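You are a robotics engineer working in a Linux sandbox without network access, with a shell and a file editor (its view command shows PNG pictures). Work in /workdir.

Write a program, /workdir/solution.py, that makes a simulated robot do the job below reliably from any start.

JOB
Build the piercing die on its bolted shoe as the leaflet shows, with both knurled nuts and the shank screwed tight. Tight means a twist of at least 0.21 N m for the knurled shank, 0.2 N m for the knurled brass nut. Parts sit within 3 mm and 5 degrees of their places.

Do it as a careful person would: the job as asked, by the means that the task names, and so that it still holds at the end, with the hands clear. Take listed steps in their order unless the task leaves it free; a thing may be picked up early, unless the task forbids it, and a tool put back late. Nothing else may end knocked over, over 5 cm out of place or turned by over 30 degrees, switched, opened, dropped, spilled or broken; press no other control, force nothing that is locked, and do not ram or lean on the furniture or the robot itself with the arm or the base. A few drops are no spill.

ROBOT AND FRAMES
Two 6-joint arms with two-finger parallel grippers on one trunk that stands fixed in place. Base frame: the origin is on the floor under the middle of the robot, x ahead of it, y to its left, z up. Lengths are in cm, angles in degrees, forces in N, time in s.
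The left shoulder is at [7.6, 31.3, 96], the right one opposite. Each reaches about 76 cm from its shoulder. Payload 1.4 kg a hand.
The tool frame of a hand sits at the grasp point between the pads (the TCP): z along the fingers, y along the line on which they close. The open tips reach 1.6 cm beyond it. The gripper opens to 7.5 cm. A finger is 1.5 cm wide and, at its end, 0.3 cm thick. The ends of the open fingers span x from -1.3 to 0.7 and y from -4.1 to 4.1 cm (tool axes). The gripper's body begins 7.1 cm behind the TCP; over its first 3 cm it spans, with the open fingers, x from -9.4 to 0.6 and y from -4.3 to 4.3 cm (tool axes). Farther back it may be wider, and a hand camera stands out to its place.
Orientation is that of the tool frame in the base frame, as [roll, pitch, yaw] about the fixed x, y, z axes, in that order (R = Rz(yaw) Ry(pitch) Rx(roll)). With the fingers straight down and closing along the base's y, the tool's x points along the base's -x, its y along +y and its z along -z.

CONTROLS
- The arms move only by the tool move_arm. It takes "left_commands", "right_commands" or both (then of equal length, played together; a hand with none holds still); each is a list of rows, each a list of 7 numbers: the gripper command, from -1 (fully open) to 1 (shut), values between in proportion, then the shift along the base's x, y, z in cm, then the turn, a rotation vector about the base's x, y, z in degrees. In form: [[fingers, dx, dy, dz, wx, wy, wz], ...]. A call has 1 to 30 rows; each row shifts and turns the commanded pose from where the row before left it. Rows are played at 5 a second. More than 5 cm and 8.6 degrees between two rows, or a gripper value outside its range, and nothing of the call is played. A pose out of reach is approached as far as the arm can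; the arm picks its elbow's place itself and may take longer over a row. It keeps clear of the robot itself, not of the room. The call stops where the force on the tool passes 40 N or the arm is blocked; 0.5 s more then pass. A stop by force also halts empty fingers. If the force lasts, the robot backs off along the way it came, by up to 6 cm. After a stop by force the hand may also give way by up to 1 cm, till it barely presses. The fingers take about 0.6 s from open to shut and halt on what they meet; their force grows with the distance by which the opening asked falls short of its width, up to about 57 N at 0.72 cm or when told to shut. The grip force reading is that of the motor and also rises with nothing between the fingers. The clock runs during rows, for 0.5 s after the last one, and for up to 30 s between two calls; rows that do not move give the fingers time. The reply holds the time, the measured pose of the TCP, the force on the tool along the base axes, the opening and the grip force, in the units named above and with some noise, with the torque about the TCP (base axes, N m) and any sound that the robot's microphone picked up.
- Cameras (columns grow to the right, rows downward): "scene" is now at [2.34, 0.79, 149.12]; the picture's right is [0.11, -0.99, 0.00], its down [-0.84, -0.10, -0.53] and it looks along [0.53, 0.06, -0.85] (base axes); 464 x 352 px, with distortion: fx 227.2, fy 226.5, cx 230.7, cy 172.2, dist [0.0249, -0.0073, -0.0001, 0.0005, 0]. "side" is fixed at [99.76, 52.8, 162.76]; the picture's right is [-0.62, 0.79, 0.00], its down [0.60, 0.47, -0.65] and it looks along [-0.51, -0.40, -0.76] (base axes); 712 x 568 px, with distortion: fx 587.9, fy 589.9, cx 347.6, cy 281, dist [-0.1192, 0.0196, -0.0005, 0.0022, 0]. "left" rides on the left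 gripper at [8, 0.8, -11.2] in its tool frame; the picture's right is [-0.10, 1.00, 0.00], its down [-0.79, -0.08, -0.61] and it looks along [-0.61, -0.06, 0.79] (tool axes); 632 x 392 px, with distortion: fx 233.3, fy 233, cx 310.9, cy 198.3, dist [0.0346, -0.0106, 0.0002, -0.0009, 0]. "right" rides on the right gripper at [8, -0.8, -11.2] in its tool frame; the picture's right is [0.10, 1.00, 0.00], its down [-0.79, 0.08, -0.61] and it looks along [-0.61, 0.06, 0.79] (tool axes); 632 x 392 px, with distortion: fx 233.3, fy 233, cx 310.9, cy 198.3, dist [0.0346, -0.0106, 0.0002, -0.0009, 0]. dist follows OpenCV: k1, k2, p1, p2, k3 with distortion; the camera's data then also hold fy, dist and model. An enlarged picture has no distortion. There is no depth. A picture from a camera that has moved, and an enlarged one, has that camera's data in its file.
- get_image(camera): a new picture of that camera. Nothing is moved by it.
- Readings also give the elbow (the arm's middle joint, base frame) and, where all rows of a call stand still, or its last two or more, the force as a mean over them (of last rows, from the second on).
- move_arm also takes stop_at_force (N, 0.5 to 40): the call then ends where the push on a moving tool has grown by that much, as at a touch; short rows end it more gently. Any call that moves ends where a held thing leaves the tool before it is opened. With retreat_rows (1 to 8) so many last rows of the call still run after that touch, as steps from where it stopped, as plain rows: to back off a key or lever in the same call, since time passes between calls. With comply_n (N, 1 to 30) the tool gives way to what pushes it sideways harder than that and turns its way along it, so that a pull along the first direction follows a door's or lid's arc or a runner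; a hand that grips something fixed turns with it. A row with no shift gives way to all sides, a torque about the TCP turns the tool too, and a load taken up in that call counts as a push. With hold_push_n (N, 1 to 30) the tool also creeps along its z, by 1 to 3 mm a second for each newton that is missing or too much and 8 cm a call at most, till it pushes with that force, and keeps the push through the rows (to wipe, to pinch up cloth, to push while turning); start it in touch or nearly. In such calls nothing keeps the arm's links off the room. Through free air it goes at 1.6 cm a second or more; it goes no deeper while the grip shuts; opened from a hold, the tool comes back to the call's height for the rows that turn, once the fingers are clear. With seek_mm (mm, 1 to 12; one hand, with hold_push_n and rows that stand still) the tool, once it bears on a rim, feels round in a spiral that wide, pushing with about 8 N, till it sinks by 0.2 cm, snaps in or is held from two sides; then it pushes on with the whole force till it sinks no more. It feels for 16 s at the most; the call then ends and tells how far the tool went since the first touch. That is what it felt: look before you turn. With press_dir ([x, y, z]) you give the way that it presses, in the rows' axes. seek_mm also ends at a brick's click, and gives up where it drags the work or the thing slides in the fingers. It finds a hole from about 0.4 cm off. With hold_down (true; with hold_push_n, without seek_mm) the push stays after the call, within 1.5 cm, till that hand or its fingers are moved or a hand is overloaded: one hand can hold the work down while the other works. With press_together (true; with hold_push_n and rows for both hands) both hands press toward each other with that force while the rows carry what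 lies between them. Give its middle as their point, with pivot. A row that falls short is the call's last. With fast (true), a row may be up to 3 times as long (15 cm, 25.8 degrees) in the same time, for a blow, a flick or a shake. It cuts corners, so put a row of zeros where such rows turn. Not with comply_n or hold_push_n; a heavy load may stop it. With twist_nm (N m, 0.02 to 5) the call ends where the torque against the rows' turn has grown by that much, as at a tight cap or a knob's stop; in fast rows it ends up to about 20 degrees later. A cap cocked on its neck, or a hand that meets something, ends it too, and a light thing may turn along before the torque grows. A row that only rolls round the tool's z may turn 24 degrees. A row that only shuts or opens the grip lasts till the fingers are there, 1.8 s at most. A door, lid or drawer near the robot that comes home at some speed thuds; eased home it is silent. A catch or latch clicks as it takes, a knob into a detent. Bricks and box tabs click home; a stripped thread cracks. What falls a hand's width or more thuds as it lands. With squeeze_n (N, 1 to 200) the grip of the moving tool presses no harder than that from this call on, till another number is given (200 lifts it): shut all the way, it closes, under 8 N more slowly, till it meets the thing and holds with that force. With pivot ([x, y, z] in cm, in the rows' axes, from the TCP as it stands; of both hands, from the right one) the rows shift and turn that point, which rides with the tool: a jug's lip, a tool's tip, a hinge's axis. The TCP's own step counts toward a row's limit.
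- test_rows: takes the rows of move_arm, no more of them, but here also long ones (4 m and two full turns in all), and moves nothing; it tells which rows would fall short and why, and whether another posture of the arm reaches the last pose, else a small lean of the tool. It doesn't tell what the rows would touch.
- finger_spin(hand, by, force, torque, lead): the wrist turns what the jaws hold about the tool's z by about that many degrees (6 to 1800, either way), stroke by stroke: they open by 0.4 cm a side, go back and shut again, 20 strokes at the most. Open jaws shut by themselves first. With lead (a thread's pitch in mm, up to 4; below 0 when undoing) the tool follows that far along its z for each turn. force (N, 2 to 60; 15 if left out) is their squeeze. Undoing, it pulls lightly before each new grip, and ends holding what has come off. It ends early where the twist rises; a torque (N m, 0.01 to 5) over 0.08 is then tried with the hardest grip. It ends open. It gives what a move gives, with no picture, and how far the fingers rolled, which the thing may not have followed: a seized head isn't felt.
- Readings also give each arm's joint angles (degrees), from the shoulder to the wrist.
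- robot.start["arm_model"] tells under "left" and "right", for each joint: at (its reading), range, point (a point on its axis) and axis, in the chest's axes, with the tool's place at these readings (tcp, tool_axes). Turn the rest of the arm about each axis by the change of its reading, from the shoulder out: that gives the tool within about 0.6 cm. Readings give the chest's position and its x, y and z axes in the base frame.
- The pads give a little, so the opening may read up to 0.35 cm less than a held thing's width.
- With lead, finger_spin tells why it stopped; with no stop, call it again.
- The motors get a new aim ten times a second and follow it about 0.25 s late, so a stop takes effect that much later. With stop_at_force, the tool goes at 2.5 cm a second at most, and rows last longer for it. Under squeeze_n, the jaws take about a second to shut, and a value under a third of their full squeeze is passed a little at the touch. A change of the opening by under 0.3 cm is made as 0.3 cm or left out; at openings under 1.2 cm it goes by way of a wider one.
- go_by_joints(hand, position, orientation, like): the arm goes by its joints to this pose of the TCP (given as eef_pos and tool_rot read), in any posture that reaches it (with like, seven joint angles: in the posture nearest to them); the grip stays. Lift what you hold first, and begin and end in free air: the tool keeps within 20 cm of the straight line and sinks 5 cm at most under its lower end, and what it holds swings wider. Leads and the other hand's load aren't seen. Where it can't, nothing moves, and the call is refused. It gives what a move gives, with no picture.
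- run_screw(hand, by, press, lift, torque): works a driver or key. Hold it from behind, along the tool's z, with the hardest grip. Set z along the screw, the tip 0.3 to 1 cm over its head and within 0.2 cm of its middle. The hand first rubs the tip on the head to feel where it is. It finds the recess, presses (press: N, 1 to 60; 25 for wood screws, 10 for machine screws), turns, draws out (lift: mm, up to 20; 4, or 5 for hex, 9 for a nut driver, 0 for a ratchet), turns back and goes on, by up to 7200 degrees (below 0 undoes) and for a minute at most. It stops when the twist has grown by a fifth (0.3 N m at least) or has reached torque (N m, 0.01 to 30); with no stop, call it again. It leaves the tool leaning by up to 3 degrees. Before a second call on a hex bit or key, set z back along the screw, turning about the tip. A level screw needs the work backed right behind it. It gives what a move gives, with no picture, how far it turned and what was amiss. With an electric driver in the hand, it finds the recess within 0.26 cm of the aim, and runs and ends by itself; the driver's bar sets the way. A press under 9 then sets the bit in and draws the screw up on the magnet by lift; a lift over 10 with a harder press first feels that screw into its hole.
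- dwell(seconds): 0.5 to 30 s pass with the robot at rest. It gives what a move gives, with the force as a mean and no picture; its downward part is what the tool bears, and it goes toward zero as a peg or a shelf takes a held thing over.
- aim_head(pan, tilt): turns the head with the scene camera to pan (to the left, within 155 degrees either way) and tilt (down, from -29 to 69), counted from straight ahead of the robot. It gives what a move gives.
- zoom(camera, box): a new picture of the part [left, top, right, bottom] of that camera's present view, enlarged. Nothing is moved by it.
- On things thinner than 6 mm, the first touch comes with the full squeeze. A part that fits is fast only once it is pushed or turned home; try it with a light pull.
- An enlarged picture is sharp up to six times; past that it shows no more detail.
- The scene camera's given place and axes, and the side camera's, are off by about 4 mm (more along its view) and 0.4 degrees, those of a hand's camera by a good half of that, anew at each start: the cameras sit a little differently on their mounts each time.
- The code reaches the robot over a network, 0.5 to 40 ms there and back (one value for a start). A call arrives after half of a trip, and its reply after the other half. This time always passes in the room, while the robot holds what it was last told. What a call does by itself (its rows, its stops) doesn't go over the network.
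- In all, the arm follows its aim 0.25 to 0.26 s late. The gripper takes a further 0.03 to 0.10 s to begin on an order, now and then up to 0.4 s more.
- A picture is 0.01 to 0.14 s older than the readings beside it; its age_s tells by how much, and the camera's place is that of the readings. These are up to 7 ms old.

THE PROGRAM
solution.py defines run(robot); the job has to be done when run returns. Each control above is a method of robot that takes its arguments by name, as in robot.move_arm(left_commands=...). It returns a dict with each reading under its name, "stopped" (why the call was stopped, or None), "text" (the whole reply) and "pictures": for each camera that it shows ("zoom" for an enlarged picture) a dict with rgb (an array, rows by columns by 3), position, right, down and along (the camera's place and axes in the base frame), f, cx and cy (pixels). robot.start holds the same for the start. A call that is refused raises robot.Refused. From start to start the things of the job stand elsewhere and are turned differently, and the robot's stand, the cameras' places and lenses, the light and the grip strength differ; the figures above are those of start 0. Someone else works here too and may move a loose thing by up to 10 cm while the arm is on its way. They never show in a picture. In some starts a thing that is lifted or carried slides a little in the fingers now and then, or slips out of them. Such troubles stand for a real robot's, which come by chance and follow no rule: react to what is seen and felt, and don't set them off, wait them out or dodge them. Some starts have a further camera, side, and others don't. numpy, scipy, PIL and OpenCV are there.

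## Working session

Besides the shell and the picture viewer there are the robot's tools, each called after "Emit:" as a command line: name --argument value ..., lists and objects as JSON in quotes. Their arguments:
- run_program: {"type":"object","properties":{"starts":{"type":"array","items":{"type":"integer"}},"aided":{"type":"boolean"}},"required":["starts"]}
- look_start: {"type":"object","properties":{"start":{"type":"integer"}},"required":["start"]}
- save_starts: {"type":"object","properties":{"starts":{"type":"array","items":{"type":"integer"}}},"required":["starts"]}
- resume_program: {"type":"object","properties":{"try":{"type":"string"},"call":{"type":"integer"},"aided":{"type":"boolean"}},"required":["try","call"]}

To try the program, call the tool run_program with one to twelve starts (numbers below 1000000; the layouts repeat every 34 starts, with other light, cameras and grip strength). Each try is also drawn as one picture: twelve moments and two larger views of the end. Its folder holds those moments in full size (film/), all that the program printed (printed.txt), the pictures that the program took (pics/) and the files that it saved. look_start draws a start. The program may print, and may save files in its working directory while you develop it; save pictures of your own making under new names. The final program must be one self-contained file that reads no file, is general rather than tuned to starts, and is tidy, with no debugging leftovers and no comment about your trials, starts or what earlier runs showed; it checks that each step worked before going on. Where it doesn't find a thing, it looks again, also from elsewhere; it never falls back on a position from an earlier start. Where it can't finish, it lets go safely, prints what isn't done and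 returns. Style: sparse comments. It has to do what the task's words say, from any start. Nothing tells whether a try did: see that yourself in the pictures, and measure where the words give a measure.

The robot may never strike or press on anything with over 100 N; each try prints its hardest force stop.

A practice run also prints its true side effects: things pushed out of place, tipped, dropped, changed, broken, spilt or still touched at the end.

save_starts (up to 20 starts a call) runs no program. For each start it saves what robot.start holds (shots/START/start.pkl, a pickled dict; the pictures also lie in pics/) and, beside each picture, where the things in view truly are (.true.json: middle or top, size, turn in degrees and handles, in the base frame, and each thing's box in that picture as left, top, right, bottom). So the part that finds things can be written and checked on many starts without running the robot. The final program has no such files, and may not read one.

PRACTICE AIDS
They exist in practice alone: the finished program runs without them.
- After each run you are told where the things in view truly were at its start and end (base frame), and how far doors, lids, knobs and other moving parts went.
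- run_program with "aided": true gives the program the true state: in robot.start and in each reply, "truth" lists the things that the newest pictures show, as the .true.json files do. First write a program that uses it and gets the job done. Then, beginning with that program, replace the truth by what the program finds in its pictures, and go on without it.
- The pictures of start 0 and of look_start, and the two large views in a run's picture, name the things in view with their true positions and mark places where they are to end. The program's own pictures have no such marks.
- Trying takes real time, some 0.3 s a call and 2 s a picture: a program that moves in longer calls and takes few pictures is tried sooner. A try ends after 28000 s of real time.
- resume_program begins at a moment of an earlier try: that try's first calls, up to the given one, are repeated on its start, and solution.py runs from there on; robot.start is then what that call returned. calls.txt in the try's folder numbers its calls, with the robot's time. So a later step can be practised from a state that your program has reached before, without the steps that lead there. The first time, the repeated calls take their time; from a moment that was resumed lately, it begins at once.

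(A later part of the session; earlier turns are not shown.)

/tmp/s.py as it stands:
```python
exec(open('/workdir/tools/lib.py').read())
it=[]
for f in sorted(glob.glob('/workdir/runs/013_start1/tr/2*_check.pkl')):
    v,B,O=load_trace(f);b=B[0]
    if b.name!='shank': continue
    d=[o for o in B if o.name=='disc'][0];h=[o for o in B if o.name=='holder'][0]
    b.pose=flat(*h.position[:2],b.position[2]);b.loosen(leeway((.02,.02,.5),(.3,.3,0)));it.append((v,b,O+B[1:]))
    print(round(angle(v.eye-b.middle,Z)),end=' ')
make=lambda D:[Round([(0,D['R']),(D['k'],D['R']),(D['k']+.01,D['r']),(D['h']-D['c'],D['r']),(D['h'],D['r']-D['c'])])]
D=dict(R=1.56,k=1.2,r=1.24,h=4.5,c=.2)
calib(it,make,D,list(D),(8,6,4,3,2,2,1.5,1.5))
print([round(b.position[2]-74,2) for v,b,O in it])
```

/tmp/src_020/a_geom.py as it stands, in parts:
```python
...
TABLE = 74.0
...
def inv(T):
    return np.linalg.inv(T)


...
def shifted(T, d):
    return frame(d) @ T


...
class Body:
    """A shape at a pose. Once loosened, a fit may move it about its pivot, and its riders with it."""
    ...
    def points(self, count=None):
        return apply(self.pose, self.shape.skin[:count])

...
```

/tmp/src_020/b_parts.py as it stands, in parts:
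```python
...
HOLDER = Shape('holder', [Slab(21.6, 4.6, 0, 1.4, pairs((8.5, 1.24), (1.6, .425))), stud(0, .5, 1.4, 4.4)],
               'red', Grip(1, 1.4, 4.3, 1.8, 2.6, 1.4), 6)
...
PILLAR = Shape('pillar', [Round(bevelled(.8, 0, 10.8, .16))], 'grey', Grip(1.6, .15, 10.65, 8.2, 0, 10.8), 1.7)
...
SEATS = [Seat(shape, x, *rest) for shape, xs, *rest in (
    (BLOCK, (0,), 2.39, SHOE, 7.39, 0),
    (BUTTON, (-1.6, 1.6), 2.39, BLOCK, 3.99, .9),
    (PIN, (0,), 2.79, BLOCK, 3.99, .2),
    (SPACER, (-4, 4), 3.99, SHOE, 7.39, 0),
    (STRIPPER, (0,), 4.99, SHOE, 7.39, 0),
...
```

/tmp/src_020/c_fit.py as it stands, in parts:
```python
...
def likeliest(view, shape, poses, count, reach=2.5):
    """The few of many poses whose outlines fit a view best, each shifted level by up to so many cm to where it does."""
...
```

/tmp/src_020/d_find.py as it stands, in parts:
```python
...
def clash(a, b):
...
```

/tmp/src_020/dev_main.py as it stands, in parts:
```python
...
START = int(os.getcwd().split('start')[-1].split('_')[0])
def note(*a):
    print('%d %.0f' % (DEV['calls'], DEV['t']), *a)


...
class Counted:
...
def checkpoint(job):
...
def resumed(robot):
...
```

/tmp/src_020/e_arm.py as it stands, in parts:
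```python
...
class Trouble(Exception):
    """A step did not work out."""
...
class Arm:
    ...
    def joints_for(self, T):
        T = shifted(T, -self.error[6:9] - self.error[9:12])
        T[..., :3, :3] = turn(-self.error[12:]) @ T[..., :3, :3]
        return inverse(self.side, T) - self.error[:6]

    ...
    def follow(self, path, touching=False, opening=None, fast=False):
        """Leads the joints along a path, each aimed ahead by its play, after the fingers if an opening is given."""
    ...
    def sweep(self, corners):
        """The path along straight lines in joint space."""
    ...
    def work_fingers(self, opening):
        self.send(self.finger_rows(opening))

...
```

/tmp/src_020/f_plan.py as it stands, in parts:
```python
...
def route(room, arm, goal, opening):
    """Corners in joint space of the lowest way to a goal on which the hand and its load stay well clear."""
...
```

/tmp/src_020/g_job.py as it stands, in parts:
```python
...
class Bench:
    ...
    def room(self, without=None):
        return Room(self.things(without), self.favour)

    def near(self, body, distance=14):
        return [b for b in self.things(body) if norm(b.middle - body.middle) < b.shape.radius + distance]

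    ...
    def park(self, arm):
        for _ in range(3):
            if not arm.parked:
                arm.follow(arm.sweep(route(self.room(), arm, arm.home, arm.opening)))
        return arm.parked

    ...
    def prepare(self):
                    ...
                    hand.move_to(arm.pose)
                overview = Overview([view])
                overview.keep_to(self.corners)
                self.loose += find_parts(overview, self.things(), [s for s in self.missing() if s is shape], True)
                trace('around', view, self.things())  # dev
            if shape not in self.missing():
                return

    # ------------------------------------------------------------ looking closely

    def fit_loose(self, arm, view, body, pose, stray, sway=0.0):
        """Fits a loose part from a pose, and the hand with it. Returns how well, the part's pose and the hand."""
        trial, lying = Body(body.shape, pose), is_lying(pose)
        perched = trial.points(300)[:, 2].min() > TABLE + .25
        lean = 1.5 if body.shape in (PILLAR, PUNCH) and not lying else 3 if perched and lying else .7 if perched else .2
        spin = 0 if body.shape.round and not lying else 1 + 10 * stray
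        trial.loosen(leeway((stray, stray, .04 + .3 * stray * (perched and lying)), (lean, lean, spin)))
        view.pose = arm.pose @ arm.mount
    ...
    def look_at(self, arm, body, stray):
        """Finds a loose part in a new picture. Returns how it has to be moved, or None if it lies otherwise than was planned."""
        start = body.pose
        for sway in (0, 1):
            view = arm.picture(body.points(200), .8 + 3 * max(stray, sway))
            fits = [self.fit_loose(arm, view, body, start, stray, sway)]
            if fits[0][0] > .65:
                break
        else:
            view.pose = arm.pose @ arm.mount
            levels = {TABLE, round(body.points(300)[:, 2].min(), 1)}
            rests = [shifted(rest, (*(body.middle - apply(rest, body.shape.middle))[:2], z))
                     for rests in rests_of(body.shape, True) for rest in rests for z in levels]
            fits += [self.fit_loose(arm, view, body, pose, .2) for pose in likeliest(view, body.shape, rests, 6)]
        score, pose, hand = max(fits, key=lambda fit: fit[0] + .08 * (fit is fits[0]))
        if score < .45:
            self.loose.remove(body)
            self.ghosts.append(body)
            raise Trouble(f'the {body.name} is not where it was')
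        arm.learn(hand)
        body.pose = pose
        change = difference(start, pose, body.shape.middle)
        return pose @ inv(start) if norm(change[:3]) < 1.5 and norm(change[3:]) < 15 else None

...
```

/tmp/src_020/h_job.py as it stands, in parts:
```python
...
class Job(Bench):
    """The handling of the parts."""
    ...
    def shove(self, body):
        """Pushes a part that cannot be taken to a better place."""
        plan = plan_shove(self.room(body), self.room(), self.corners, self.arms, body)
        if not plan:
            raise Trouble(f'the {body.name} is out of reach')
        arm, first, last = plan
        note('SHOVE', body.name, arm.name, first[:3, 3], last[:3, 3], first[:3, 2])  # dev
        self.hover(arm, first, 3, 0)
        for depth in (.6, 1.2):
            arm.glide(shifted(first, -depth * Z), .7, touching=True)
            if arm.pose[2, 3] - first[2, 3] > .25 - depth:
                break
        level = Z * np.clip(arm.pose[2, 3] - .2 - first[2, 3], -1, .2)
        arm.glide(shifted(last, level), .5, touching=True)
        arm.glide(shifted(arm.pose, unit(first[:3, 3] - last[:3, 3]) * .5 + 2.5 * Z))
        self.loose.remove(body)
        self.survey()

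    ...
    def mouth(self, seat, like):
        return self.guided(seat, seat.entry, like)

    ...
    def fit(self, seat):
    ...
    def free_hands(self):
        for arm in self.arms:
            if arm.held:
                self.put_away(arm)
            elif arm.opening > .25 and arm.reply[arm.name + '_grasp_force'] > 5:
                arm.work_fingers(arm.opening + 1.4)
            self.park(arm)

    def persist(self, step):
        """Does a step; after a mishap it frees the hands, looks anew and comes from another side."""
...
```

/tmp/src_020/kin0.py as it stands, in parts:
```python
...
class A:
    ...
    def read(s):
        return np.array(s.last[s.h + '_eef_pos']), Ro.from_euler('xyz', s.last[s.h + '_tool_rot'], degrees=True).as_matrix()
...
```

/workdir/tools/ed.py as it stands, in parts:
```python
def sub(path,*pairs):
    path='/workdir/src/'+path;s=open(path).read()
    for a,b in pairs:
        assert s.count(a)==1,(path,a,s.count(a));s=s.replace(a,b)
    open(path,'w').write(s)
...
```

```bash
cd /workdir && cat src/e_arm.py
```

```text
# ---------------------------------------------------------------- the arms

# Joints: azimuth, shoulder, elbow, wrist pitch, wrist yaw, roll.
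LIMITS = np.array([[-140, -84, 22, -86, -86, -116], [140, 114, 171, 86, 86, 116]], float)
OVERRUN = np.array([4, 2, 6, 1.5, 1.5, 1.5])
PLAY = np.array([.28, 1.15, .42, .45, .5, .42])
LASH = np.array([.16, 0, 0, 0, .09, .05])
FLEX = np.array([.05, .07, .02, 0, 0, 0])
SCATTER = np.array([.08, .2, .25, .15, .12, .12])
BIAS = .35
# The robot's own solution for a pose is vague along this way of the joints, the more the straighter the elbow.
VAGUE = np.array([0, .06, .11, .07, 0, 0])
STIFFNESS = np.array([80, 80, 80, 10, 10, 10])
DOWN = frame(R=np.diag([-1., 1, -1]))
TOOL = frame((-4.4, 0, -16.63)) @ DOWN
UPPER, FORE = 26.4, np.array([24.5, 0, 6])
WIDEST, TIP = 7.5, 1.6
FINGER_RIMS = Shape('fingers', [Lines([[(x, side * (WIDEST / 2 + y), z) for x, y, z in line] for side in (1, -1) for line in (
    ((.65, .353, 1.1), (.65, .719, -1)), ((.65, .973, -1.7), (.65, 2.014, -4.2)), ((-1.6, .031, .5), (-4.35, .221, -2.5)))])])


class Trouble(Exception):
    """A step did not work out."""


def base_of(side):
    return np.array([6., 30 * side, 96])


def forward(side, q):
    a, s, e, w, v, r = np.moveaxis(q, -1, 0)
    return (frame(base_of(side)) @ hinge(2, a) @ frame(2 * X) @ hinge(1, s) @ frame(UPPER * Z) @ hinge(1, e - 90)
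            @ frame(FORE) @ hinge(1, w - 90) @ frame(-7.4 * Z) @ hinge(0, v) @ hinge(2, r) @ TOOL)


def inverse(side, T):
    """Joint angles for tool poses; the elbow is straight for those out of reach."""
    W = T @ inv(TOOL)
    x, y, z = np.moveaxis(W[..., :3, 3] - base_of(side), -1, 0)
    a = np.arctan2(y, x)
    M = hinge(2, -np.degrees(a)) @ W
    pitch = np.arctan2(M[..., 0, 2], M[..., 2, 2])
    x, z, fore = np.hypot(x, y) - 2 + 7.4 * np.sin(pitch), z + 7.4 * np.cos(pitch), norm(FORE)
    bend = np.arccos(np.clip((x * x + z * z - UPPER ** 2 - fore ** 2) / (2 * UPPER * fore), -1, 1))
    s = np.arctan2(x, z) - np.arctan2(fore * np.sin(bend), UPPER + fore * np.cos(bend))
    e = bend + np.arctan2(FORE[2], FORE[0])
    return np.degrees(np.stack([a, s, e, pitch - s - e + np.pi, -np.arcsin(np.clip(M[..., 1, 2], -1, 1)),
                                np.arctan2(M[..., 1, 0], M[..., 1, 1])], -1))


def slack(q):
    return np.minimum(q - LIMITS[0], LIMITS[1] - q).min(-1)


def jacobian(side, q, point=np.zeros(3)):
    T = forward(side, q + .01 * np.eye(7, 6))
    return np.array([difference(T[6], moved, point) for moved in T[:6]]).T / .01


def eased(rows):
    """Shares of a way after each of about so many rows, starting and ending gently."""
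    steps = np.ones(int(np.ceil(rows)) + (rows > 1))
    steps[[0, -1]] = .5
    if rows > 4:
        steps = np.r_[steps[:-1], .7, .35, .15]
    return np.cumsum(steps) / steps.sum()


def hand_shape(opening):
    return Shape('hand', [Finger(1, opening), Finger(-1, opening), Slab(10.4, max(8.8, opening + 6), -8.8, -6.1, x=-4.4)])


class Arm:
    """One arm, with estimates of its joints' play, of how its readings err, and of the pose of what it holds."""

    def __init__(self, robot, name):
        self.robot, self.name, self.side = robot, name, 1 if name == 'left' else -1
        self.home = np.array([82. * self.side, 0, 100, 80, 0, 0])
        # The error: offsets of the six joints, a shift of the base, and a shift and turn that hold only nearby.
        self.error = np.zeros(15)
        self.nearby = leeway(.35, .45)
        self.doubt = block_diag(np.eye(6) * 1.5 ** 2, np.diag([1, 1, .1]), self.nearby)
        self.held = self.in_hand = self.q = self.command = self.lag = None
        self.fingers, self.load, self.gears, self.strays = -1.0, 0.0, np.zeros(6), 0
        # A joint comes to rest at its command plus its bias and sag, short by its play.
        # The doubt is about the commanded pose (a shift, and a turn in the tool's axes), the bias and the play.
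        self.bias, self.play = np.zeros(6), PLAY.copy()
        self.joint_doubt = block_diag(leeway(.1, .3), np.eye(6) * BIAS ** 2, np.diag(.15 * PLAY) ** 2)
        self.read(robot.start)
        self.lens = View(robot.start['pictures'][name])
        self.lens.pose = self.mount = inv(forward(self.side, self.motors)) @ self.lens.pose

    def read(self, reply):
        R = Rotation.from_euler('xyz', reply[self.name + '_tool_rot'], degrees=True).as_matrix()
        self.motors = inverse(self.side, frame(reply[self.name + '_eef_pos'], R))
        self.halted = self.command is not None and bool(reply['stopped'] or 'out of reach' in reply['text'])
        if self.halted or self.command is None:
            self.command = self.motors
            self.joint_doubt[:6, :6] += leeway(.5, 2) * self.halted
        self.gears = np.clip(self.gears, self.motors - LASH, self.motors + LASH)
        q = self.gears - FLEX * np.clip(self.command - self.motors, -5, 5)
        if self.q is not None:
            moved = difference(forward(self.side, self.q), forward(self.side, q))
            keep = np.r_[np.ones(9), np.full(6, np.exp(-norm(moved[:3]) / 60 - norm(moved[3:]) / 150))]
            self.error *= keep
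            self.doubt *= np.outer(keep, keep)
            self.doubt[9:, 9:] += self.nearby * (1 - keep[-1] ** 2)
        self.q, self.opening, self.reply = q, reply[self.name + '_gripper_width'], reply
        self.bring_along()

    def bring_along(self):
        if self.held:
            self.held.pose = self.pose @ self.in_hand

    def pose_at(self, q):
        T = forward(self.side, q + self.error[:6])
        T[..., :3, 3] += self.error[6:9] + self.error[9:12]
        T[..., :3, :3] = turn(self.error[12:]) @ T[..., :3, :3]
        return T

    def joints_for(self, T):
        T = shifted(T, -self.error[6:9] - self.error[9:12])
        T[..., :3, :3] = turn(-self.error[12:]) @ T[..., :3, :3]
        return inverse(self.side, T) - self.error[:6]

    @property
    def pose(self):
        return self.pose_at(self.q)

    @property
    def adrift(self):
        return np.trace(self.joint_doubt[3:6, 3:6]) > 3

    @property
    def parked(self):
        return abs(self.q - self.home).max() < 8

    # ------------------------------------------------------------ seeing

    def error_map(self):
        return np.c_[jacobian(self.side, self.q + self.error[:6]), np.eye(6, 3), np.eye(6)]

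    def hand(self, *views):
        """The hand as a body that a fit may move, and with it its views and what it holds."""
        H = self.error_map()
        hand = Body(hand_shape(self.opening), self.pose, [*views, *filter(None, [self.held])])
        return hand.loosen(H @ self.doubt @ H.T + leeway(.05, .1), np.zeros(3))

    def learn(self, hand):
        gain = self.doubt @ self.error_map().T @ np.linalg.inv(hand.give)
        self.error += gain @ offset(hand)
        self.doubt -= gain @ (hand.give - hand.spread) @ gain.T
        self.error[9:] += difference(self.pose, hand.pose)
        self.bring_along()

    def picture(self, points, margin):
        """An enlarged view that takes in some points and a margin (cm) around them."""
        points = apply(inv(self.pose), points)
        uv, pad = self.lens.project(points), margin * self.lens.f / norm(points - self.lens.eye)[:, None]
        low, high = (np.clip(v, 0, self.lens.size) for v in ((uv - pad).min(0), (uv + pad).max(0)))
        size = self.lens.size * np.clip(((high - low) / self.lens.size).max(), 1 / 6, .9)
        corner = np.clip((low + high - size) / 2, 0, self.lens.size - size)
        view = View(self.robot.zoom(camera=self.name, box=np.r_[corner, corner + size].round(1).tolist())['pictures']['zoom'])
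        view.pose = self.pose @ self.mount
        return view

    def find_fingers(self):
        """Measures where the camera sits, from the outline of the open fingers."""
        view = self.picture(apply(self.pose, FINGER_RIMS.solids[0].lines.reshape(-1, 3)), .6)
        fingers = Body(FINGER_RIMS, self.pose).loosen(leeway(.25, 0))
        if lock_on(view, [fingers]) < .55:
            return False
        refine([view], [fingers], (), (2, 1.5))
        self.lens.pose = self.mount = shifted(self.mount, -apply(inv(self.pose), fingers.position))
        return True

    # ------------------------------------------------------------ moving

    def rows_to(self, command, fast=False):
        command = np.clip(command, LIMITS[0] - OVERRUN, LIMITS[1] + OVERRUN)
        d, self.command = difference(forward(self.side, self.command), forward(self.side, command)), command
        parts = int(max(norm(d[:3]) / 4.9, norm(d[3:]) / 8.5) / (3 if fast else 1)) + 1
        return [[self.fingers, *(d / parts).tolist()]] * parts

    def send(self, rows, fast=False):
        for k in range(0, len(rows), 30):
            self.read(self.robot.move_arm(**{self.name + '_commands': rows[k:k + 30]}, fast=fast))
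            if self.held and self.opening < .25:
                name, self.held, self.load = self.held.name, None, 0.0
                raise Trouble(f'the {name} slipped out of the fingers')
            if self.halted:
                return False
        return True

    def sag(self, q):
        if not self.load:
            return np.zeros(6)
        rise = jacobian(self.side, q, apply(self.in_hand, self.held.shape.centre))[2] / 100
        return -np.degrees(np.degrees(rise) * self.load / STIFFNESS)

    def follow(self, path, touching=False, opening=None, fast=False):
        """Leads the joints along a path, each aimed ahead by its play, after the fingers if an opening is given."""
        rows, start, last, way = [], self.q, self.q, np.zeros(6)
        rest = before = self.motors
        if opening is not None:
            rows = self.finger_rows(opening)
        for q in path:
            going = abs(q - last) > .3 * SCATTER
            way, last = np.where(going, np.sign(q - last), way), np.where(going, q, last)
            lead = self.play * way - self.bias - self.sag(q)
            self.gears = np.where(going, q + FLEX * lead, self.gears)
            rest = np.where(going, self.gears + LASH * way, rest)
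            rows += self.rows_to(rest + lead, fast)
        self.gears = self.gears - 2 * LASH * way * (abs(last - start) > 1)
        expected = self.command - lead
        if not self.send(rows, fast):
            return False
        crept = np.sign(self.motors - before) * (way == 0) * (abs(self.motors - before) > 1.2 * SCATTER)
        self.lag = expected - self.play * crept - self.motors
        self.fade_bias(min(.02 + .01 * abs(self.q - start).max(), .3))
        if not touching and not fast and (way + crept).any():
            self.learn_play(way + crept)
            self.mind_obstacle()
        note('      move', way.astype(int), 'lag', self.lag, 'bias', self.bias, 'play', self.play, 'e %.0f' % self.q[2], 'shift', getattr(self, 'shifts', ''), crept.astype(int) if crept.any() else '')  # dev
        return True

    def fade_bias(self, drift):
        keep = np.repeat([1, np.sqrt(1 - (drift / BIAS) ** 2), 1], 6)
        self.bias *= keep[6]
        self.joint_doubt *= np.outer(keep, keep)
        self.joint_doubt[6:12, 6:12] += np.eye(6) * drift ** 2

    def learn_play(self, way):
        """Corrects the commanded pose, the bias and the play by the lag of the joints that have moved."""
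        T, moved = forward(self.side, self.command), way != 0
        shift = np.linalg.lstsq(jacobian(self.side, self.motors + self.lag / 2), block_diag(np.eye(3), T[:3, :3]), rcond=None)[0]
        H, lag = np.c_[shift, np.eye(6), -np.diag(way)][moved], self.lag[moved]
        P = self.joint_doubt + block_diag(leeway(.02, .05), np.zeros((6, 6)), np.diag(.01 * PLAY * moved) ** 2)
        scatter = np.diag(np.hypot(SCATTER, VAGUE / np.sin(np.radians(max(self.q[2], 20) - 14) / 2))[moved]) ** 2
        surprise = lag @ np.linalg.solve(H @ P @ H.T + scatter, lag) / len(lag)
        gain = P @ H.T @ np.linalg.inv(H @ P @ H.T + scatter * max(surprise / 3, 1))
        change, self.joint_doubt = -gain @ lag, P - gain @ H @ P
        self.command = inverse(self.side, shifted(T, change[:3]) @ frame(R=turn(change[3:6])))
        self.bias, self.play = self.bias + change[6:12], np.clip(self.play + change[12:], .4 * PLAY, 2 * PLAY)
        self.shifts = getattr(self, 'shifts', 0) + change[:6]  # dev

    def mind_obstacle(self):
        """Gives up where move after move ends far from its aim, rather than press on."""
        miss = jacobian(self.side, self.motors)[:3] @ self.lag
        self.strays = self.strays + 1 if norm(miss) > 1.8 else 0
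        if self.strays > 2:
            self.strays = 0
            self.joint_doubt[:6, :6] += leeway(1, 3)
            raise Trouble('the hand has run against something')

    def bear(self, load):
        before = self.sag(self.q)
        self.load = load
        self.joint_doubt[6:12, 6:12] += np.diag(.3 * (self.sag(self.q) - before)) ** 2

    def sweep(self, corners):
        """The path along straight lines in joint space."""
        path = []
        for a, b in zip(corners, corners[1:]):
            T = forward(self.side, np.linspace(a, b, 5))
            steps = np.array([difference(A, B) for A, B in zip(T, T[1:])])
            rows = 4 * max(norm(steps[:, :3]).max() / 4.3, norm(steps[:, 3:]).max() / 7.6)
            path += list(a + np.outer(eased(rows), b - a)) if rows > .01 else []
        return path or [corners[-1]]

    def line(self, goal, pace, point=np.zeros(3)):
        """The path that takes a point of the tool straight to where it is in the goal pose."""
        d, pivot = difference(self.pose, goal, point), apply(self.pose, point)
        shares = eased(max(norm(d[:3]) / pace, norm(d[3:]) / 7, .5))
        path = self.joints_for(np.array([nudged(self.pose, d * share, pivot) for share in shares]))
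        if slack(path[-1]) < -3.5:
            raise Trouble('out of reach')
        return path

    def glide(self, goal, pace=1.5, touching=False):
        return self.follow(self.line(goal, pace), touching)

    def trim(self, goal, weights, point=np.zeros(3), tries=3):
        """Corrects the pose with those joints that promise the least weighted miss, till that miss is below one."""
        for _ in range(tries):
            miss = weights @ difference(self.pose, goal, point)
            if norm(miss) < 1:
                break
            J = weights @ jacobian(self.side, self.q + self.error[:6], point)
            plans = []
            for code in range(64):
                used = J * (code >> np.arange(6) & 1)
                step = np.linalg.solve(used.T @ used + .05 * np.eye(6), used.T @ miss)
                plans.append((norm(miss - used @ step) ** 2 + .6 * np.sum((used * SCATTER) ** 2), code, step))
            _, code, step = min(plans)
            if not code:
                break
            if not self.follow(self.sweep([self.q, self.q + step])):
                return False
        return True

    def shoulder_way(self, q, point):
        """How the shoulder turns, and how the pose changes at a point of the tool, for each cm that this point rises by it."""
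        way = jacobian(self.side, q + self.error[:6], point)[:, 1]
        return np.eye(6)[1] / way[2], way / way[2]

    def dip(self, depth, point, touching=True):
        """Lowers a point of the tool by the shoulder alone, whose arc does not stray as a straight way does."""
        step = -depth * self.shoulder_way(self.q, point)[0]
        return self.follow(self.q + np.outer(eased(abs(depth) / .5), step), touching)

    def set_opening(self, opening):
        """The opening that the next move brings about."""
        self.fingers = float(np.clip(1 - 2 * opening / WIDEST, -1, 1))

    def finger_rows(self, opening):
        """Rows that take any strain off the joints, so that they do not creep, and then set the fingers."""
        rows = self.rows_to(self.motors - self.bias - self.sag(self.q))
        self.set_opening(opening)
        return rows + [[self.fingers] + [0.] * 6]

    def work_fingers(self, opening):
        self.send(self.finger_rows(opening))

    def twist(self, path, opening, fast):
        """Follows a clockwise path. Tells the torque (N m) that the roll joint's lag shows at its end, or None if it was stopped."""
        if self.follow([*path[2:-2:5 if fast else 2], path[-1]], True, opening, fast):
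            return -np.radians(self.lag[5]) * STIFFNESS[5]
```

```bash
cd /workdir && python3 - <<'EOF'
exec(open('tools/ed.py').read())
sub('g_job.py',
("            if fits[0][0] > .65:\n","            if fits[0][0] > .6:\n"),
("""            fits += [self.fit_loose(arm, view, body, pose, .2) for pose in likeliest(view, body.shape, rests, 6)]
""","""            others = [self.fit_loose(arm, view, body, pose, .2) for pose in likeliest(view, body.shape, rests, 6)]
            fits += [fit for fit in others if not any(clash(Body(body.shape, fit[1]), thing) for thing in self.near(body))]
"""),
("""            self.loose.remove(body)
            self.ghosts.append(body)
            raise Trouble(f'the {body.name} is not where it was')
""","""            self.give_up_on(body, 'is not where it was')
"""),
("""    # ------------------------------------------------------------ looking closely
""","""    def give_up_on(self, body, why):
        \"\"\"Drops what was believed of a loose part, so that it is sought anew.\"\"\"
        self.loose.remove(body)
        self.ghosts.append(body)
        raise Trouble(f'the {body.name} {why}')

    # ------------------------------------------------------------ looking closely
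"""))
sub('h_job.py',("            raise Trouble(f'the {body.name} is out of reach')\n","            self.give_up_on(body, 'is out of reach')\n"))
EOF
for f in runs/01[5-9]_start*/log.txt runs/020_start*/log.txt; do grep -n -B4 "slipped out" $f | grep -v "  move \|look " | cut -c1-130 | sed "s|^|${f:5:11} |"; done
```

```text
015_start2/ 232-218 204   before grip [-1.56 -0.85  0.19 -0.86  4.63  0.03]
015_start2/ 233-219 205   gripped 2.06 51.1 [-3.07 -1.68  0.27 -2.66  7.98 -0.05]
015_start2/ 234-220 207    >> move_arm stopped in row 4 (left hand): the held thing left the tool; the commanded pose is now the measured one 
015_start2/ 235:spacer: the spacer slipped out of the fingers
019_start3/ 676-520 738   before grip [-0.11  0.05  0.05  0.09  0.32 -0.35]
019_start3/ 677-521 740   gripped 0.85 58.2 [-0.16  0.03  0.08  0.21  0.4  -0.48]
019_start3/ 678-522 742    >> move_arm stopped in row 4 (right hand): the held thing left the tool; the commanded pose is now the measured one
019_start3/ 679:Trying again: the holder slipped out of the fingers
019_start4/ 375-283 307   before grip [ 0.03  0.01  0.08 -0.09 -0.05  0.03]
019_start4/ 376-284 308   gripped 2.37 60.2 [ 0.01 -0.01  0.1  -0.18  0.04  0.05]
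019_start4/ 377-285 310    >> move_arm stopped in row 4 (right hand): the held thing left the tool; the commanded pose is now the measured one
019_start4/ 378:Trying again: the nut slipped out of the fingers
019_start4/ --
019_start4/ 531-421 485   before grip [-0.08  0.03 -0.13 -0.11 -0.8  -0.24]
019_start4/ 532-422 486   gripped 2.34 60.2 [-0.1   0.03 -0.15 -0.14 -0.81 -0.25]
019_start4/ 533-423 488    >> move_arm stopped in row 4 (right hand): the held thing left the tool; the commanded pose is now the measured one
019_start4/ 534:Trying again: the nut slipped out of the fingers
020_start42 486-364 538   before grip [-0.04  0.07 -0.1  -0.24  0.03  0.24]
020_start42 487-365 539   gripped 1.51 58.7 [-0.04  0.08 -0.11 -0.24  0.02  0.25]
020_start42 488-366 540    >> move_arm stopped in row 4 (left hand): the held thing left the tool; the commanded pose is now the measured one 
020_start42 489:Trying again: the pillar slipped out of the fingers
020_start48 209-181 199   before grip [ 0.09 -0.02  0.11  0.01 -0.51 -0.16]
020_start48 210-182 200   gripped 2.01 54.4 [ 0.1  -0.06  0.08  0.01 -0.53 -0.24]
020_start48 212-184 204    >> move_arm stopped in row 7 (left hand): the held thing left the tool; the commanded pose is now the measured one 
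020_start48 213:Trying again: the spacer slipped out of the fingers
```

```bash
cd /workdir && for f in runs/01[5-9]_start*/log.txt runs/020_start*/log.txt; do grep "Trying again" $f | sed "s|^|${f:5:11} |"; done | cut -c1-110 | uniq -c
```

```text
      1 016_start14 Trying again: the spacer is not where it was
      3 016_start6/ Trying again: the fingers did not get around the stripper
      3 016_start6/ Trying again: the nut did not go in
      1 016_start6/ Trying again: the spring did not go in
      1 016_start6/ Trying again: the bush is not where it was
      1 016_start6/ Trying again: the fingers did not get around the disc
      6 016_start8/ Trying again: the block did not go in
      3 016_start8/ Trying again: the button did not go in
      1 016_start8/ Trying again: out of reach
      1 016_start8/ Trying again: the pin is not where it was
      1 016_start8/ Trying again: the fingers did not get around the pin
      1 016_start9/ Trying again: the button is not where it was
      2 016_start9/ Trying again: the fingers did not get around the spacer
      1 016_start9/ Trying again: the nut does not run down its thread
      2 016_start9/ Trying again: the fingers did not get around the spring
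      2 016_start9/ Trying again: the fingers did not get around the disc
      2 017_start15 Trying again: the fingers did not get around the button
      1 017_start15 Trying again: the pin is not where it was
      1 017_start16 Trying again: the assembly was not recognised
      1 017_start18 Trying again: the button is not where it was
      1 018_start11 Trying again: the button is not where it was
      1 018_start11 Trying again: the fingers missed the spacer
      1 018_start13 Trying again: the assembly was not recognised
      1 019_start19 Trying again: the holder is not where it was
      1 019_start3/ Trying again: the holder slipped out of the fingers
      2 019_start4/ Trying again: the nut slipped out of the fingers
      1 019_start9/ Trying again: the nut did not get tight
      1 019_start9/ Trying again: the pillar did not go in
      1 020_start42 Trying again: the pillar slipped out of the fingers
     10 020_start42 Trying again: the pillar is out of reach
      1 020_start48 Trying again: the spacer is not where it was
      1 020_start48 Trying again: the spacer slipped out of the fingers
```

```bash
cd /workdir; ls src tools; sed -n 205,240p runs/020_start48/log.txt | cut -c1-170
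```

```text
src:
a_geom.py
b_parts.py
c_fit.py
d_find.py
dev_main.py
e_arm.py
exp1.py
exp2.py
exp3.py
exp4.py
f_plan.py
g_job.py
h_job.py
kin0.py
x_exp.py
x_ik.py
x_try.py

tools:
brief.py
build.py
common.py
dims.py
ed.py
fake.py
lib.py
mont.py
recmont.py
tr.py
178 197       move [-1  1  1 -1  1 -1] lag [ 0.06  0.53 -0.31  0.18  0.1   0.11] bias [ 0.19  0.33  0.2   0.23  0.01 -0.02] play [0.11 1.   0.4  0.44 0.29 0.32] e 112 shi
179 197       move [ 0  1  0 -1  0 -1] lag [ 0.09  0.26 -0.03  0.04  0.01 -0.19] bias [0.2  0.27 0.19 0.22 0.01 0.02] play [0.11 1.01 0.4  0.44 0.29 0.32] e 112 shift [ 0
180 198       move [1 1 0 0 0 1] lag [ 0.3   0.22  0.06 -0.05  0.   -0.09] bias [0.08 0.24 0.18 0.21 0.   0.02] play [0.13 1.01 0.4  0.44 0.29 0.32] e 112 shift [ 0.18 -0
181 199       move [ 0  1  0  0  0 -1] lag [ 0.07  0.26 -0.08  0.09 -0.    0.01] bias [0.08 0.21 0.18 0.21 0.   0.02] play [0.13 1.01 0.4  0.44 0.29 0.32] e 112 shift [ 0
181 199   before grip [ 0.09 -0.02  0.11  0.01 -0.51 -0.16]
182 200   gripped 2.01 54.4 [ 0.1  -0.06  0.08  0.01 -0.53 -0.24]
183 201       move [ 0 -1 -1  1  0  0] lag [ 0.24 -0.09  0.45  0.16 -0.06 -0.01] bias [-0.01  0.19  0.06  0.13 -0.    0.01] play [0.12 1.02 0.39 0.44 0.29 0.32] e 110 shi
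184 204    >> move_arm stopped in row 7 (left hand): the held thing left the tool; the commanded pose is now the measured one | left joints allow a turn about the tool's 
Trying again: the spacer slipped out of the fingers
184 204 TROUBLE 
185 207       move [ 1 -1  1  1 -1 -1] lag [ 0.09  0.68 -0.13  0.23  0.13 -0.08] bias [-0.02  0.07  0.    0.06 -0.01  0.01] play [0.12 1.02 0.39 0.44 0.29 0.32] e 100 shi
204 208 survey for ['spacer']
204 208   found spacer 0.94 [40.94 26.19 74.  ] [0. 0. 1.]
204 208 SPACER 4 left cost 0.5 tilt 0 elbow 116/81 [40.94 26.19 74.  ] [0. 0. 1.] final
205 214       move [-1  1  1 -1  1  1] lag [-0.58 -0.82 -0.03  0.41  0.97  0.43] bias [ 0.32  0.15  0.01  0.04 -0.21  0.01] play [0.12 1.   0.39 0.45 0.29 0.32] e 113 shi
206 214   look spacer 0.88 body [-0.07 -0.13 -0.    0.01  0.01 -0.  ] hand [ 0.03  0.05  0.11 -0.04 -0.05  0.  ]
207 216       move [-1  1  1 -1  1  1] lag [-0.1  -0.34 -0.33  0.03  0.04 -0.29] bias [ 0.37  0.27  0.07  0.09 -0.2   0.08] play [0.12 0.99 0.39 0.45 0.29 0.32] e 116 shi
208 216   look spacer 0.82 body [-0.    0.01 -0.   -0.03  0.02 -0.  ] hand [ 0.03 -0.07  0.01  0.11 -0.1  -0.  ]
209 217       move [ 1 -1  0 -1  0 -1] lag [ 0.11  0.38 -0.05  0.32 -0.04  0.3 ] bias [ 0.31  0.18  0.05  0.04 -0.18  0.03] play [0.13 0.96 0.39 0.45 0.29 0.3 ] e 116 shi
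210 218       move [ 1  1  1 -1 -1  0] lag [ 0.13  0.37 -0.39  0.12 -0.12  0.03] bias [ 0.3   0.18  0.05  0.04 -0.18  0.03] play [0.13 0.96 0.39 0.45 0.29 0.3 ] e 117 shi
211 219       move [-1  0  0  0  1  1] lag [-0.24  0.11 -0.14  0.04  0.02  0.32] bias [ 0.36  0.17  0.06  0.04 -0.17  0.01] play [0.14 0.96 0.39 0.45 0.29 0.31] e 117 shi
212 220       move [ 0  0  0 -1  0 -1] lag [-0.03 -0.01 -0.11 -0.1  -0.01 -0.06] bias [ 0.36  0.17  0.06  0.05 -0.17  0.01] play [0.14 0.96 0.39 0.45 0.29 0.31] e 117 shi
213 220       move [ 1  0  0 -1 -1 -1] lag [ 0.    0.   -0.07  0.   -0.33 -0.04] bias [ 0.38  0.18  0.07  0.05 -0.12  0.02] play [0.14 0.96 0.39 0.45 0.31 0.31] e 117 shi
213 220   before grip [-0.06  0.05 -0.02  0.39 -0.37  0.39]
214 222   gripped 2.05 53.8 [-0.19  0.11 -0.09  0.58 -0.25  0.43]
215 223       move [ 0 -1 -1  1  0  0] lag [ 0.25  0.36 -0.45  0.32  0.07 -0.01] bias [ 0.26  0.11  0.13  0.04 -0.11  0.01] play [0.13 0.94 0.41 0.46 0.3  0.31] e 116 shi
216 226       move [-1  1  1 -1 -1  1] lag [ 0.04  0.05 -0.34  0.27 -0.01  0.02] bias [ 0.08  0.07  0.12 -0.04 -0.03 -0.01] play [0.13 0.94 0.4  0.46 0.3  0.31] e 77 shif
218 226   seat look 0.73 0.74 0.80 held [-0.    0.    0.02 -0.    0.17 -0.  ] hand [-0.03  0.06 -0.02 -0.06  0.18 -0.  ]
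219 227       move [-1 -1  1 -1  1  1] lag [-0.14 -0.21  0.28 -0.6   0.09 -0.05] bias [ 0.16  0.1   0.13  0.07 -0.08  0.01] play [0.13 0.95 0.4  0.46 0.31 0.31] e 78 shif
221 227   seat look 0.77 0.77 0.84 held [ 0.   -0.    0.   -0.05  0.08 -0.  ] hand [ 0.01  0.06  0.01  0.05 -0.04 -0.01]
221 227   hover [-0.09  0.08  0.1   0.05  0.37  0.05] 2.6
222 228       move [ 0  1  0  0 -1  1] lag [-0.27  0.27 -0.17  0.09  0.02 -0.05] bias [ 0.26  0.04  0.12  0.07 -0.07  0.04] play [0.12 0.96 0.4  0.46 0.31 0.31] e 79 shif
223 229       move [0 1 0 0 0 1] lag [-0.07  0.01 -0.03  0.05 -0.07  0.04] bias [ 0.26  0.04  0.12  0.07 -0.07  0.04] play [0.12 0.96 0.4  0.46 0.31 0.31] e 79 shift [ 0.
223 229   steered [ 0.01  0.03 -0.01 -0.3   0.54  2.52] 0.8
224 230       move [0 1 0 0 0 0] lag [ 0.37  0.45 -0.3   0.84  0.01 -0.6 ] bias [ 0.26  0.03  0.12  0.07 -0.07  0.04] play [0.12 0.96 0.4  0.46 0.31 0.31] e 79 shift [ 0.
224 230   dipped [-0.09  0.04 -0.45 -0.19  0.88  2.76]
```

```bash
cd /workdir && cat tools/build.py; cat > src/x_drop.py <<'EOF'


PATIENCE = 1150
RNG = np.random.default_rng(START)


class Drill(Job):
    dropped = ()

    def insert(self, arm, seat, like):
        if seat not in self.dropped:
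            self.dropped += (seat,)
            for other in self.arms:
                if other is not arm:
                    self.park(other)
            goal = arm.joints_for(shifted(self.mouth(seat, like), 1.8 * Z) @ inv(arm.in_hand))
            path = arm.sweep(route(self.room(), arm, goal, arm.opening))
            k = int(RNG.integers(1, 8)) * int(RNG.random() < .6)
            if k:
                arm.follow(path[:k])
            note('DROP', seat.shape.name, k, arm.held.position, 'bottom %.1f' % (arm.held.points()[:, 2].min() - TABLE))
            arm.work_fingers(arm.opening + .7)
            arm.robot.dwell(seconds=.5)
            arm.work_fingers(0)
            note('DROP kept', arm.opening)
        return Job.insert(self, arm, seat, like)

    def screw(self, seat, height):
        self.built[seat], self.pending = self.pending, None
        raise StopIteration

    def fit(self, seat):
        with suppress(StopIteration):
            Job.fit(self, seat)

    def build(self):
        for seat in SEATS[9:] if START % 4 else SEATS:
            if seat not in self.built:
                try:
                    self.persist(partial(self.fit, seat))
                except Trouble as e:
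                    note('FAILED', seat.shape.name, e)
                    if seat.shape in (PILLAR, HOLDER) or 'long' in str(e):
                        return
                    self.free_hands()
            checkpoint(self)


def run(robot):
    robot = Counted(robot)
    job = resumed(robot)
    try:
        if not job:
            job = Drill(robot)
            job.prepare()
        job.build()
        job.free_hands()
    except Exception:
        traceback.print_exc(file=sys.stdout)
EOF
sed -n 1,80p tools/fake.py | cut -c1-200
```

```text
import glob,sys,re
mode=sys.argv[1] if len(sys.argv)>1 else 'dev'
parts=[f for f in sorted(glob.glob('/workdir/src/[a-w]_*.py'))]
txt=''.join(open(f).read() for f in parts)
if mode=='final':
    txt=''.join(l for l in txt.splitlines(True) if not l.rstrip().endswith('# dev'))
else:
    txt+=open('/workdir/src/dev_main.py').read()
    if mode!='dev': txt+=open('/workdir/src/%s.py'%mode).read()
open('/workdir/solution.py','w').write(txt);compile(txt,'solution.py','exec');print(len(txt.splitlines()),'lines')
# dry run of solution.py with a friction-only arm and perfect vision: python3 tools/fake.py START
import sys,os,pickle,numpy as np
S=int(sys.argv[1]);d='/tmp/fake_start%d'%S;os.system('rm -rf %s;mkdir -p %s'%(d,d));os.chdir(d)
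out=sys.stdout
G={'__name__':'sol'};exec(compile(open('/workdir/solution.py').read(),'/workdir/solution.py','exec'),G);globals().update({k:v for k,v in G.items() if k[0]!='_'})
rng=np.random.default_rng(S)
class Fake:
    Refused=ValueError
    def __init__(s):
        s.start=pickle.load(open('/workdir/shots/%d/start.pkl'%S,'rb'));s.t=0;s.pics=0
        s.cmd={n:frame(s.start[n+'_eef_pos'],Rotation.from_euler('xyz',s.start[n+'_tool_rot'],degrees=True).as_matrix()) for n in('left','right')}
        s.q={n:inverse(1 if n=='left' else -1,s.cmd[n]) for n in s.cmd};s.w={n:7.5 for n in s.cmd};s.width=0
    def move_arm(s,**kw):
        r=dict(stopped=None,text='')
        for n in s.cmd:
            side=1 if n=='left' else -1;rows=kw.get(n+'_commands',[]);assert len(rows)<=30
            arm=JOB[0].arms[n=='right']
            for row in rows:
                k=3 if kw.get('fast') else 1
                assert norm(row[1:4])<=5*k and norm(row[4:])<=8.6*k and -1<=row[0]<=1 and all(type(x) in(float,int) for x in row),row
                s.cmd[n]=frame(s.cmd[n][:3,3]+row[1:4],turn(row[4:])@s.cmd[n][:3,:3]);a=inverse(side,s.cmd[n])+arm.sag(s.q[n])
                p=PLAY+rng.normal(size=6)*SCATTER*.7;s.q[n]=np.clip(s.q[n],a-abs(p),a+abs(p));s.t+=.2
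                s.w[n]=max((1-row[0])*3.75,s.width-.05)
            if rows and rng.random()<.01 and not arm.held and s.w[n]>6:
                r['text']='out of reach';s.cmd[n]=nudged(forward(side,s.q[n]),rng.normal(size=6)*np.repeat([.3,2],3),forward(side,s.q[n])[:3,3])
            T=forward(side,s.q[n]);r.update({n+'_eef_pos':T[:3,3],n+'_tool_rot':Rotation.from_matrix(T[:3,:3]).as_euler('xyz',degrees=True),n+'_gripper_width':s.w[n],n+'_ft_force':[0,0,0],n+'_moment':
        s.t+=.5;r['t']=s.t;return r
    def zoom(s,camera,box):
        s.pics+=1;assert len(box)==4 and box[2]>box[0] and box[3]>box[1]
        return dict(pictures=dict(zoom=s.start['pictures'][camera]))
R=Fake();JOB=[]
def lock(view,bodies,others=(),hand=None):
    for b in [*bodies,hand]:
        if b is not None and b.give is not None: b.spread=b.give*.05
    return .9
FOUND=[Body(G['SH'][n],T) for n,T in pickle.load(open('/workdir/shots/%d/found.pkl'%S,'rb'))]
class Ov:
    y=next(b for b in FOUND if b.name=='shoe').position[1];corners=np.array([[23,y-64,74],[85,y-64,74],[85,y+64,74],[23,y+64,74.]])
    def leaflet(s): return next((b for b in FOUND if b.name=='leaflet'),None)
    def confirms(s,*a): return True
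def find(ov,known,wanted,upset=False,ghosts=()):
    got=[];wanted=list(wanted)
    for b in FOUND:
        if b.shape in wanted and b not in known: got.append(b);wanted.remove(b.shape)
    return got
G.update(lock_on=lock,refine=lambda views,bodies,others=(),reaches=0,hand=None:lock(views,bodies,others,hand),agreement=lambda *a:.9,trace=lambda *a:0,checkpoint=lambda j:0,
         take_overview=lambda *a:Ov(),find_parts=find)
_init=Job.__init__
def init(self,robot): JOB[:]=[self];_init(self,robot)
Job.__init__=init
_take=Job.take
def take(self,body,*a): R.width=body.shape.grip.width;return _take(self,body,*a)
Job.take=take
_shove=Job.shove
def shove(self,body):
    R.width=0;plan=plan_shove(self.room(body),self.room(),self.corners,self.arms,body)
    if plan:
        a,b=(apply(T,TIP*Z) for T in plan[1:]);way=unit((b-a)*(1,1,0));P=body.points();P=P[abs((P-a)@np.cross(Z,way))<.6];p=P[(P@way).argmin()]
        new=pushed(body,p,way*((b-p)@way+.7))[-1]
    _s=self.survey
    def sv(): body.pose=new;_s()
    self.survey=sv
    try: _shove(self,body)
    finally: del self.survey
Job.shove=shove
H={}
_measure=Job.measure
def measure(self,arm,seat,heights,enough):
    H['now']=seat;h=H.setdefault(seat,.8 if seat.shape in THREADED else .5 if rng.random()<.25 else 0)
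    return _measure(self,arm,seat,[h],enough)
Job.measure=measure
_press=Job.press
def press(self,seat): R.width=0;_press(self,seat);H[seat]=0
Job.press=press
_twist=Arm.twist
def twist(self,path,opening,fast):
    seat=H['now'];R.width=2*seat.shape.high[0];_twist(self,path,opening,fast);step=4
    H[seat]-=(len(path)-1)*step/360*.125
    t=max(-H[seat],0)/.125*360/16*.2
    if self.fingers<.9 and t>.2: t=.2;H[seat]=-.125*16/360
```

```bash
cd /workdir && python3 tools/build.py x_try && python3 tools/fake.py 8 | tail -2; python3 tools/build.py x_drop && rm -rf /tmp/src_021 && cp -r src /tmp/src_021
```

```text
2391 lines
8 t 911 pics 217 calls 651
2434 lines
```

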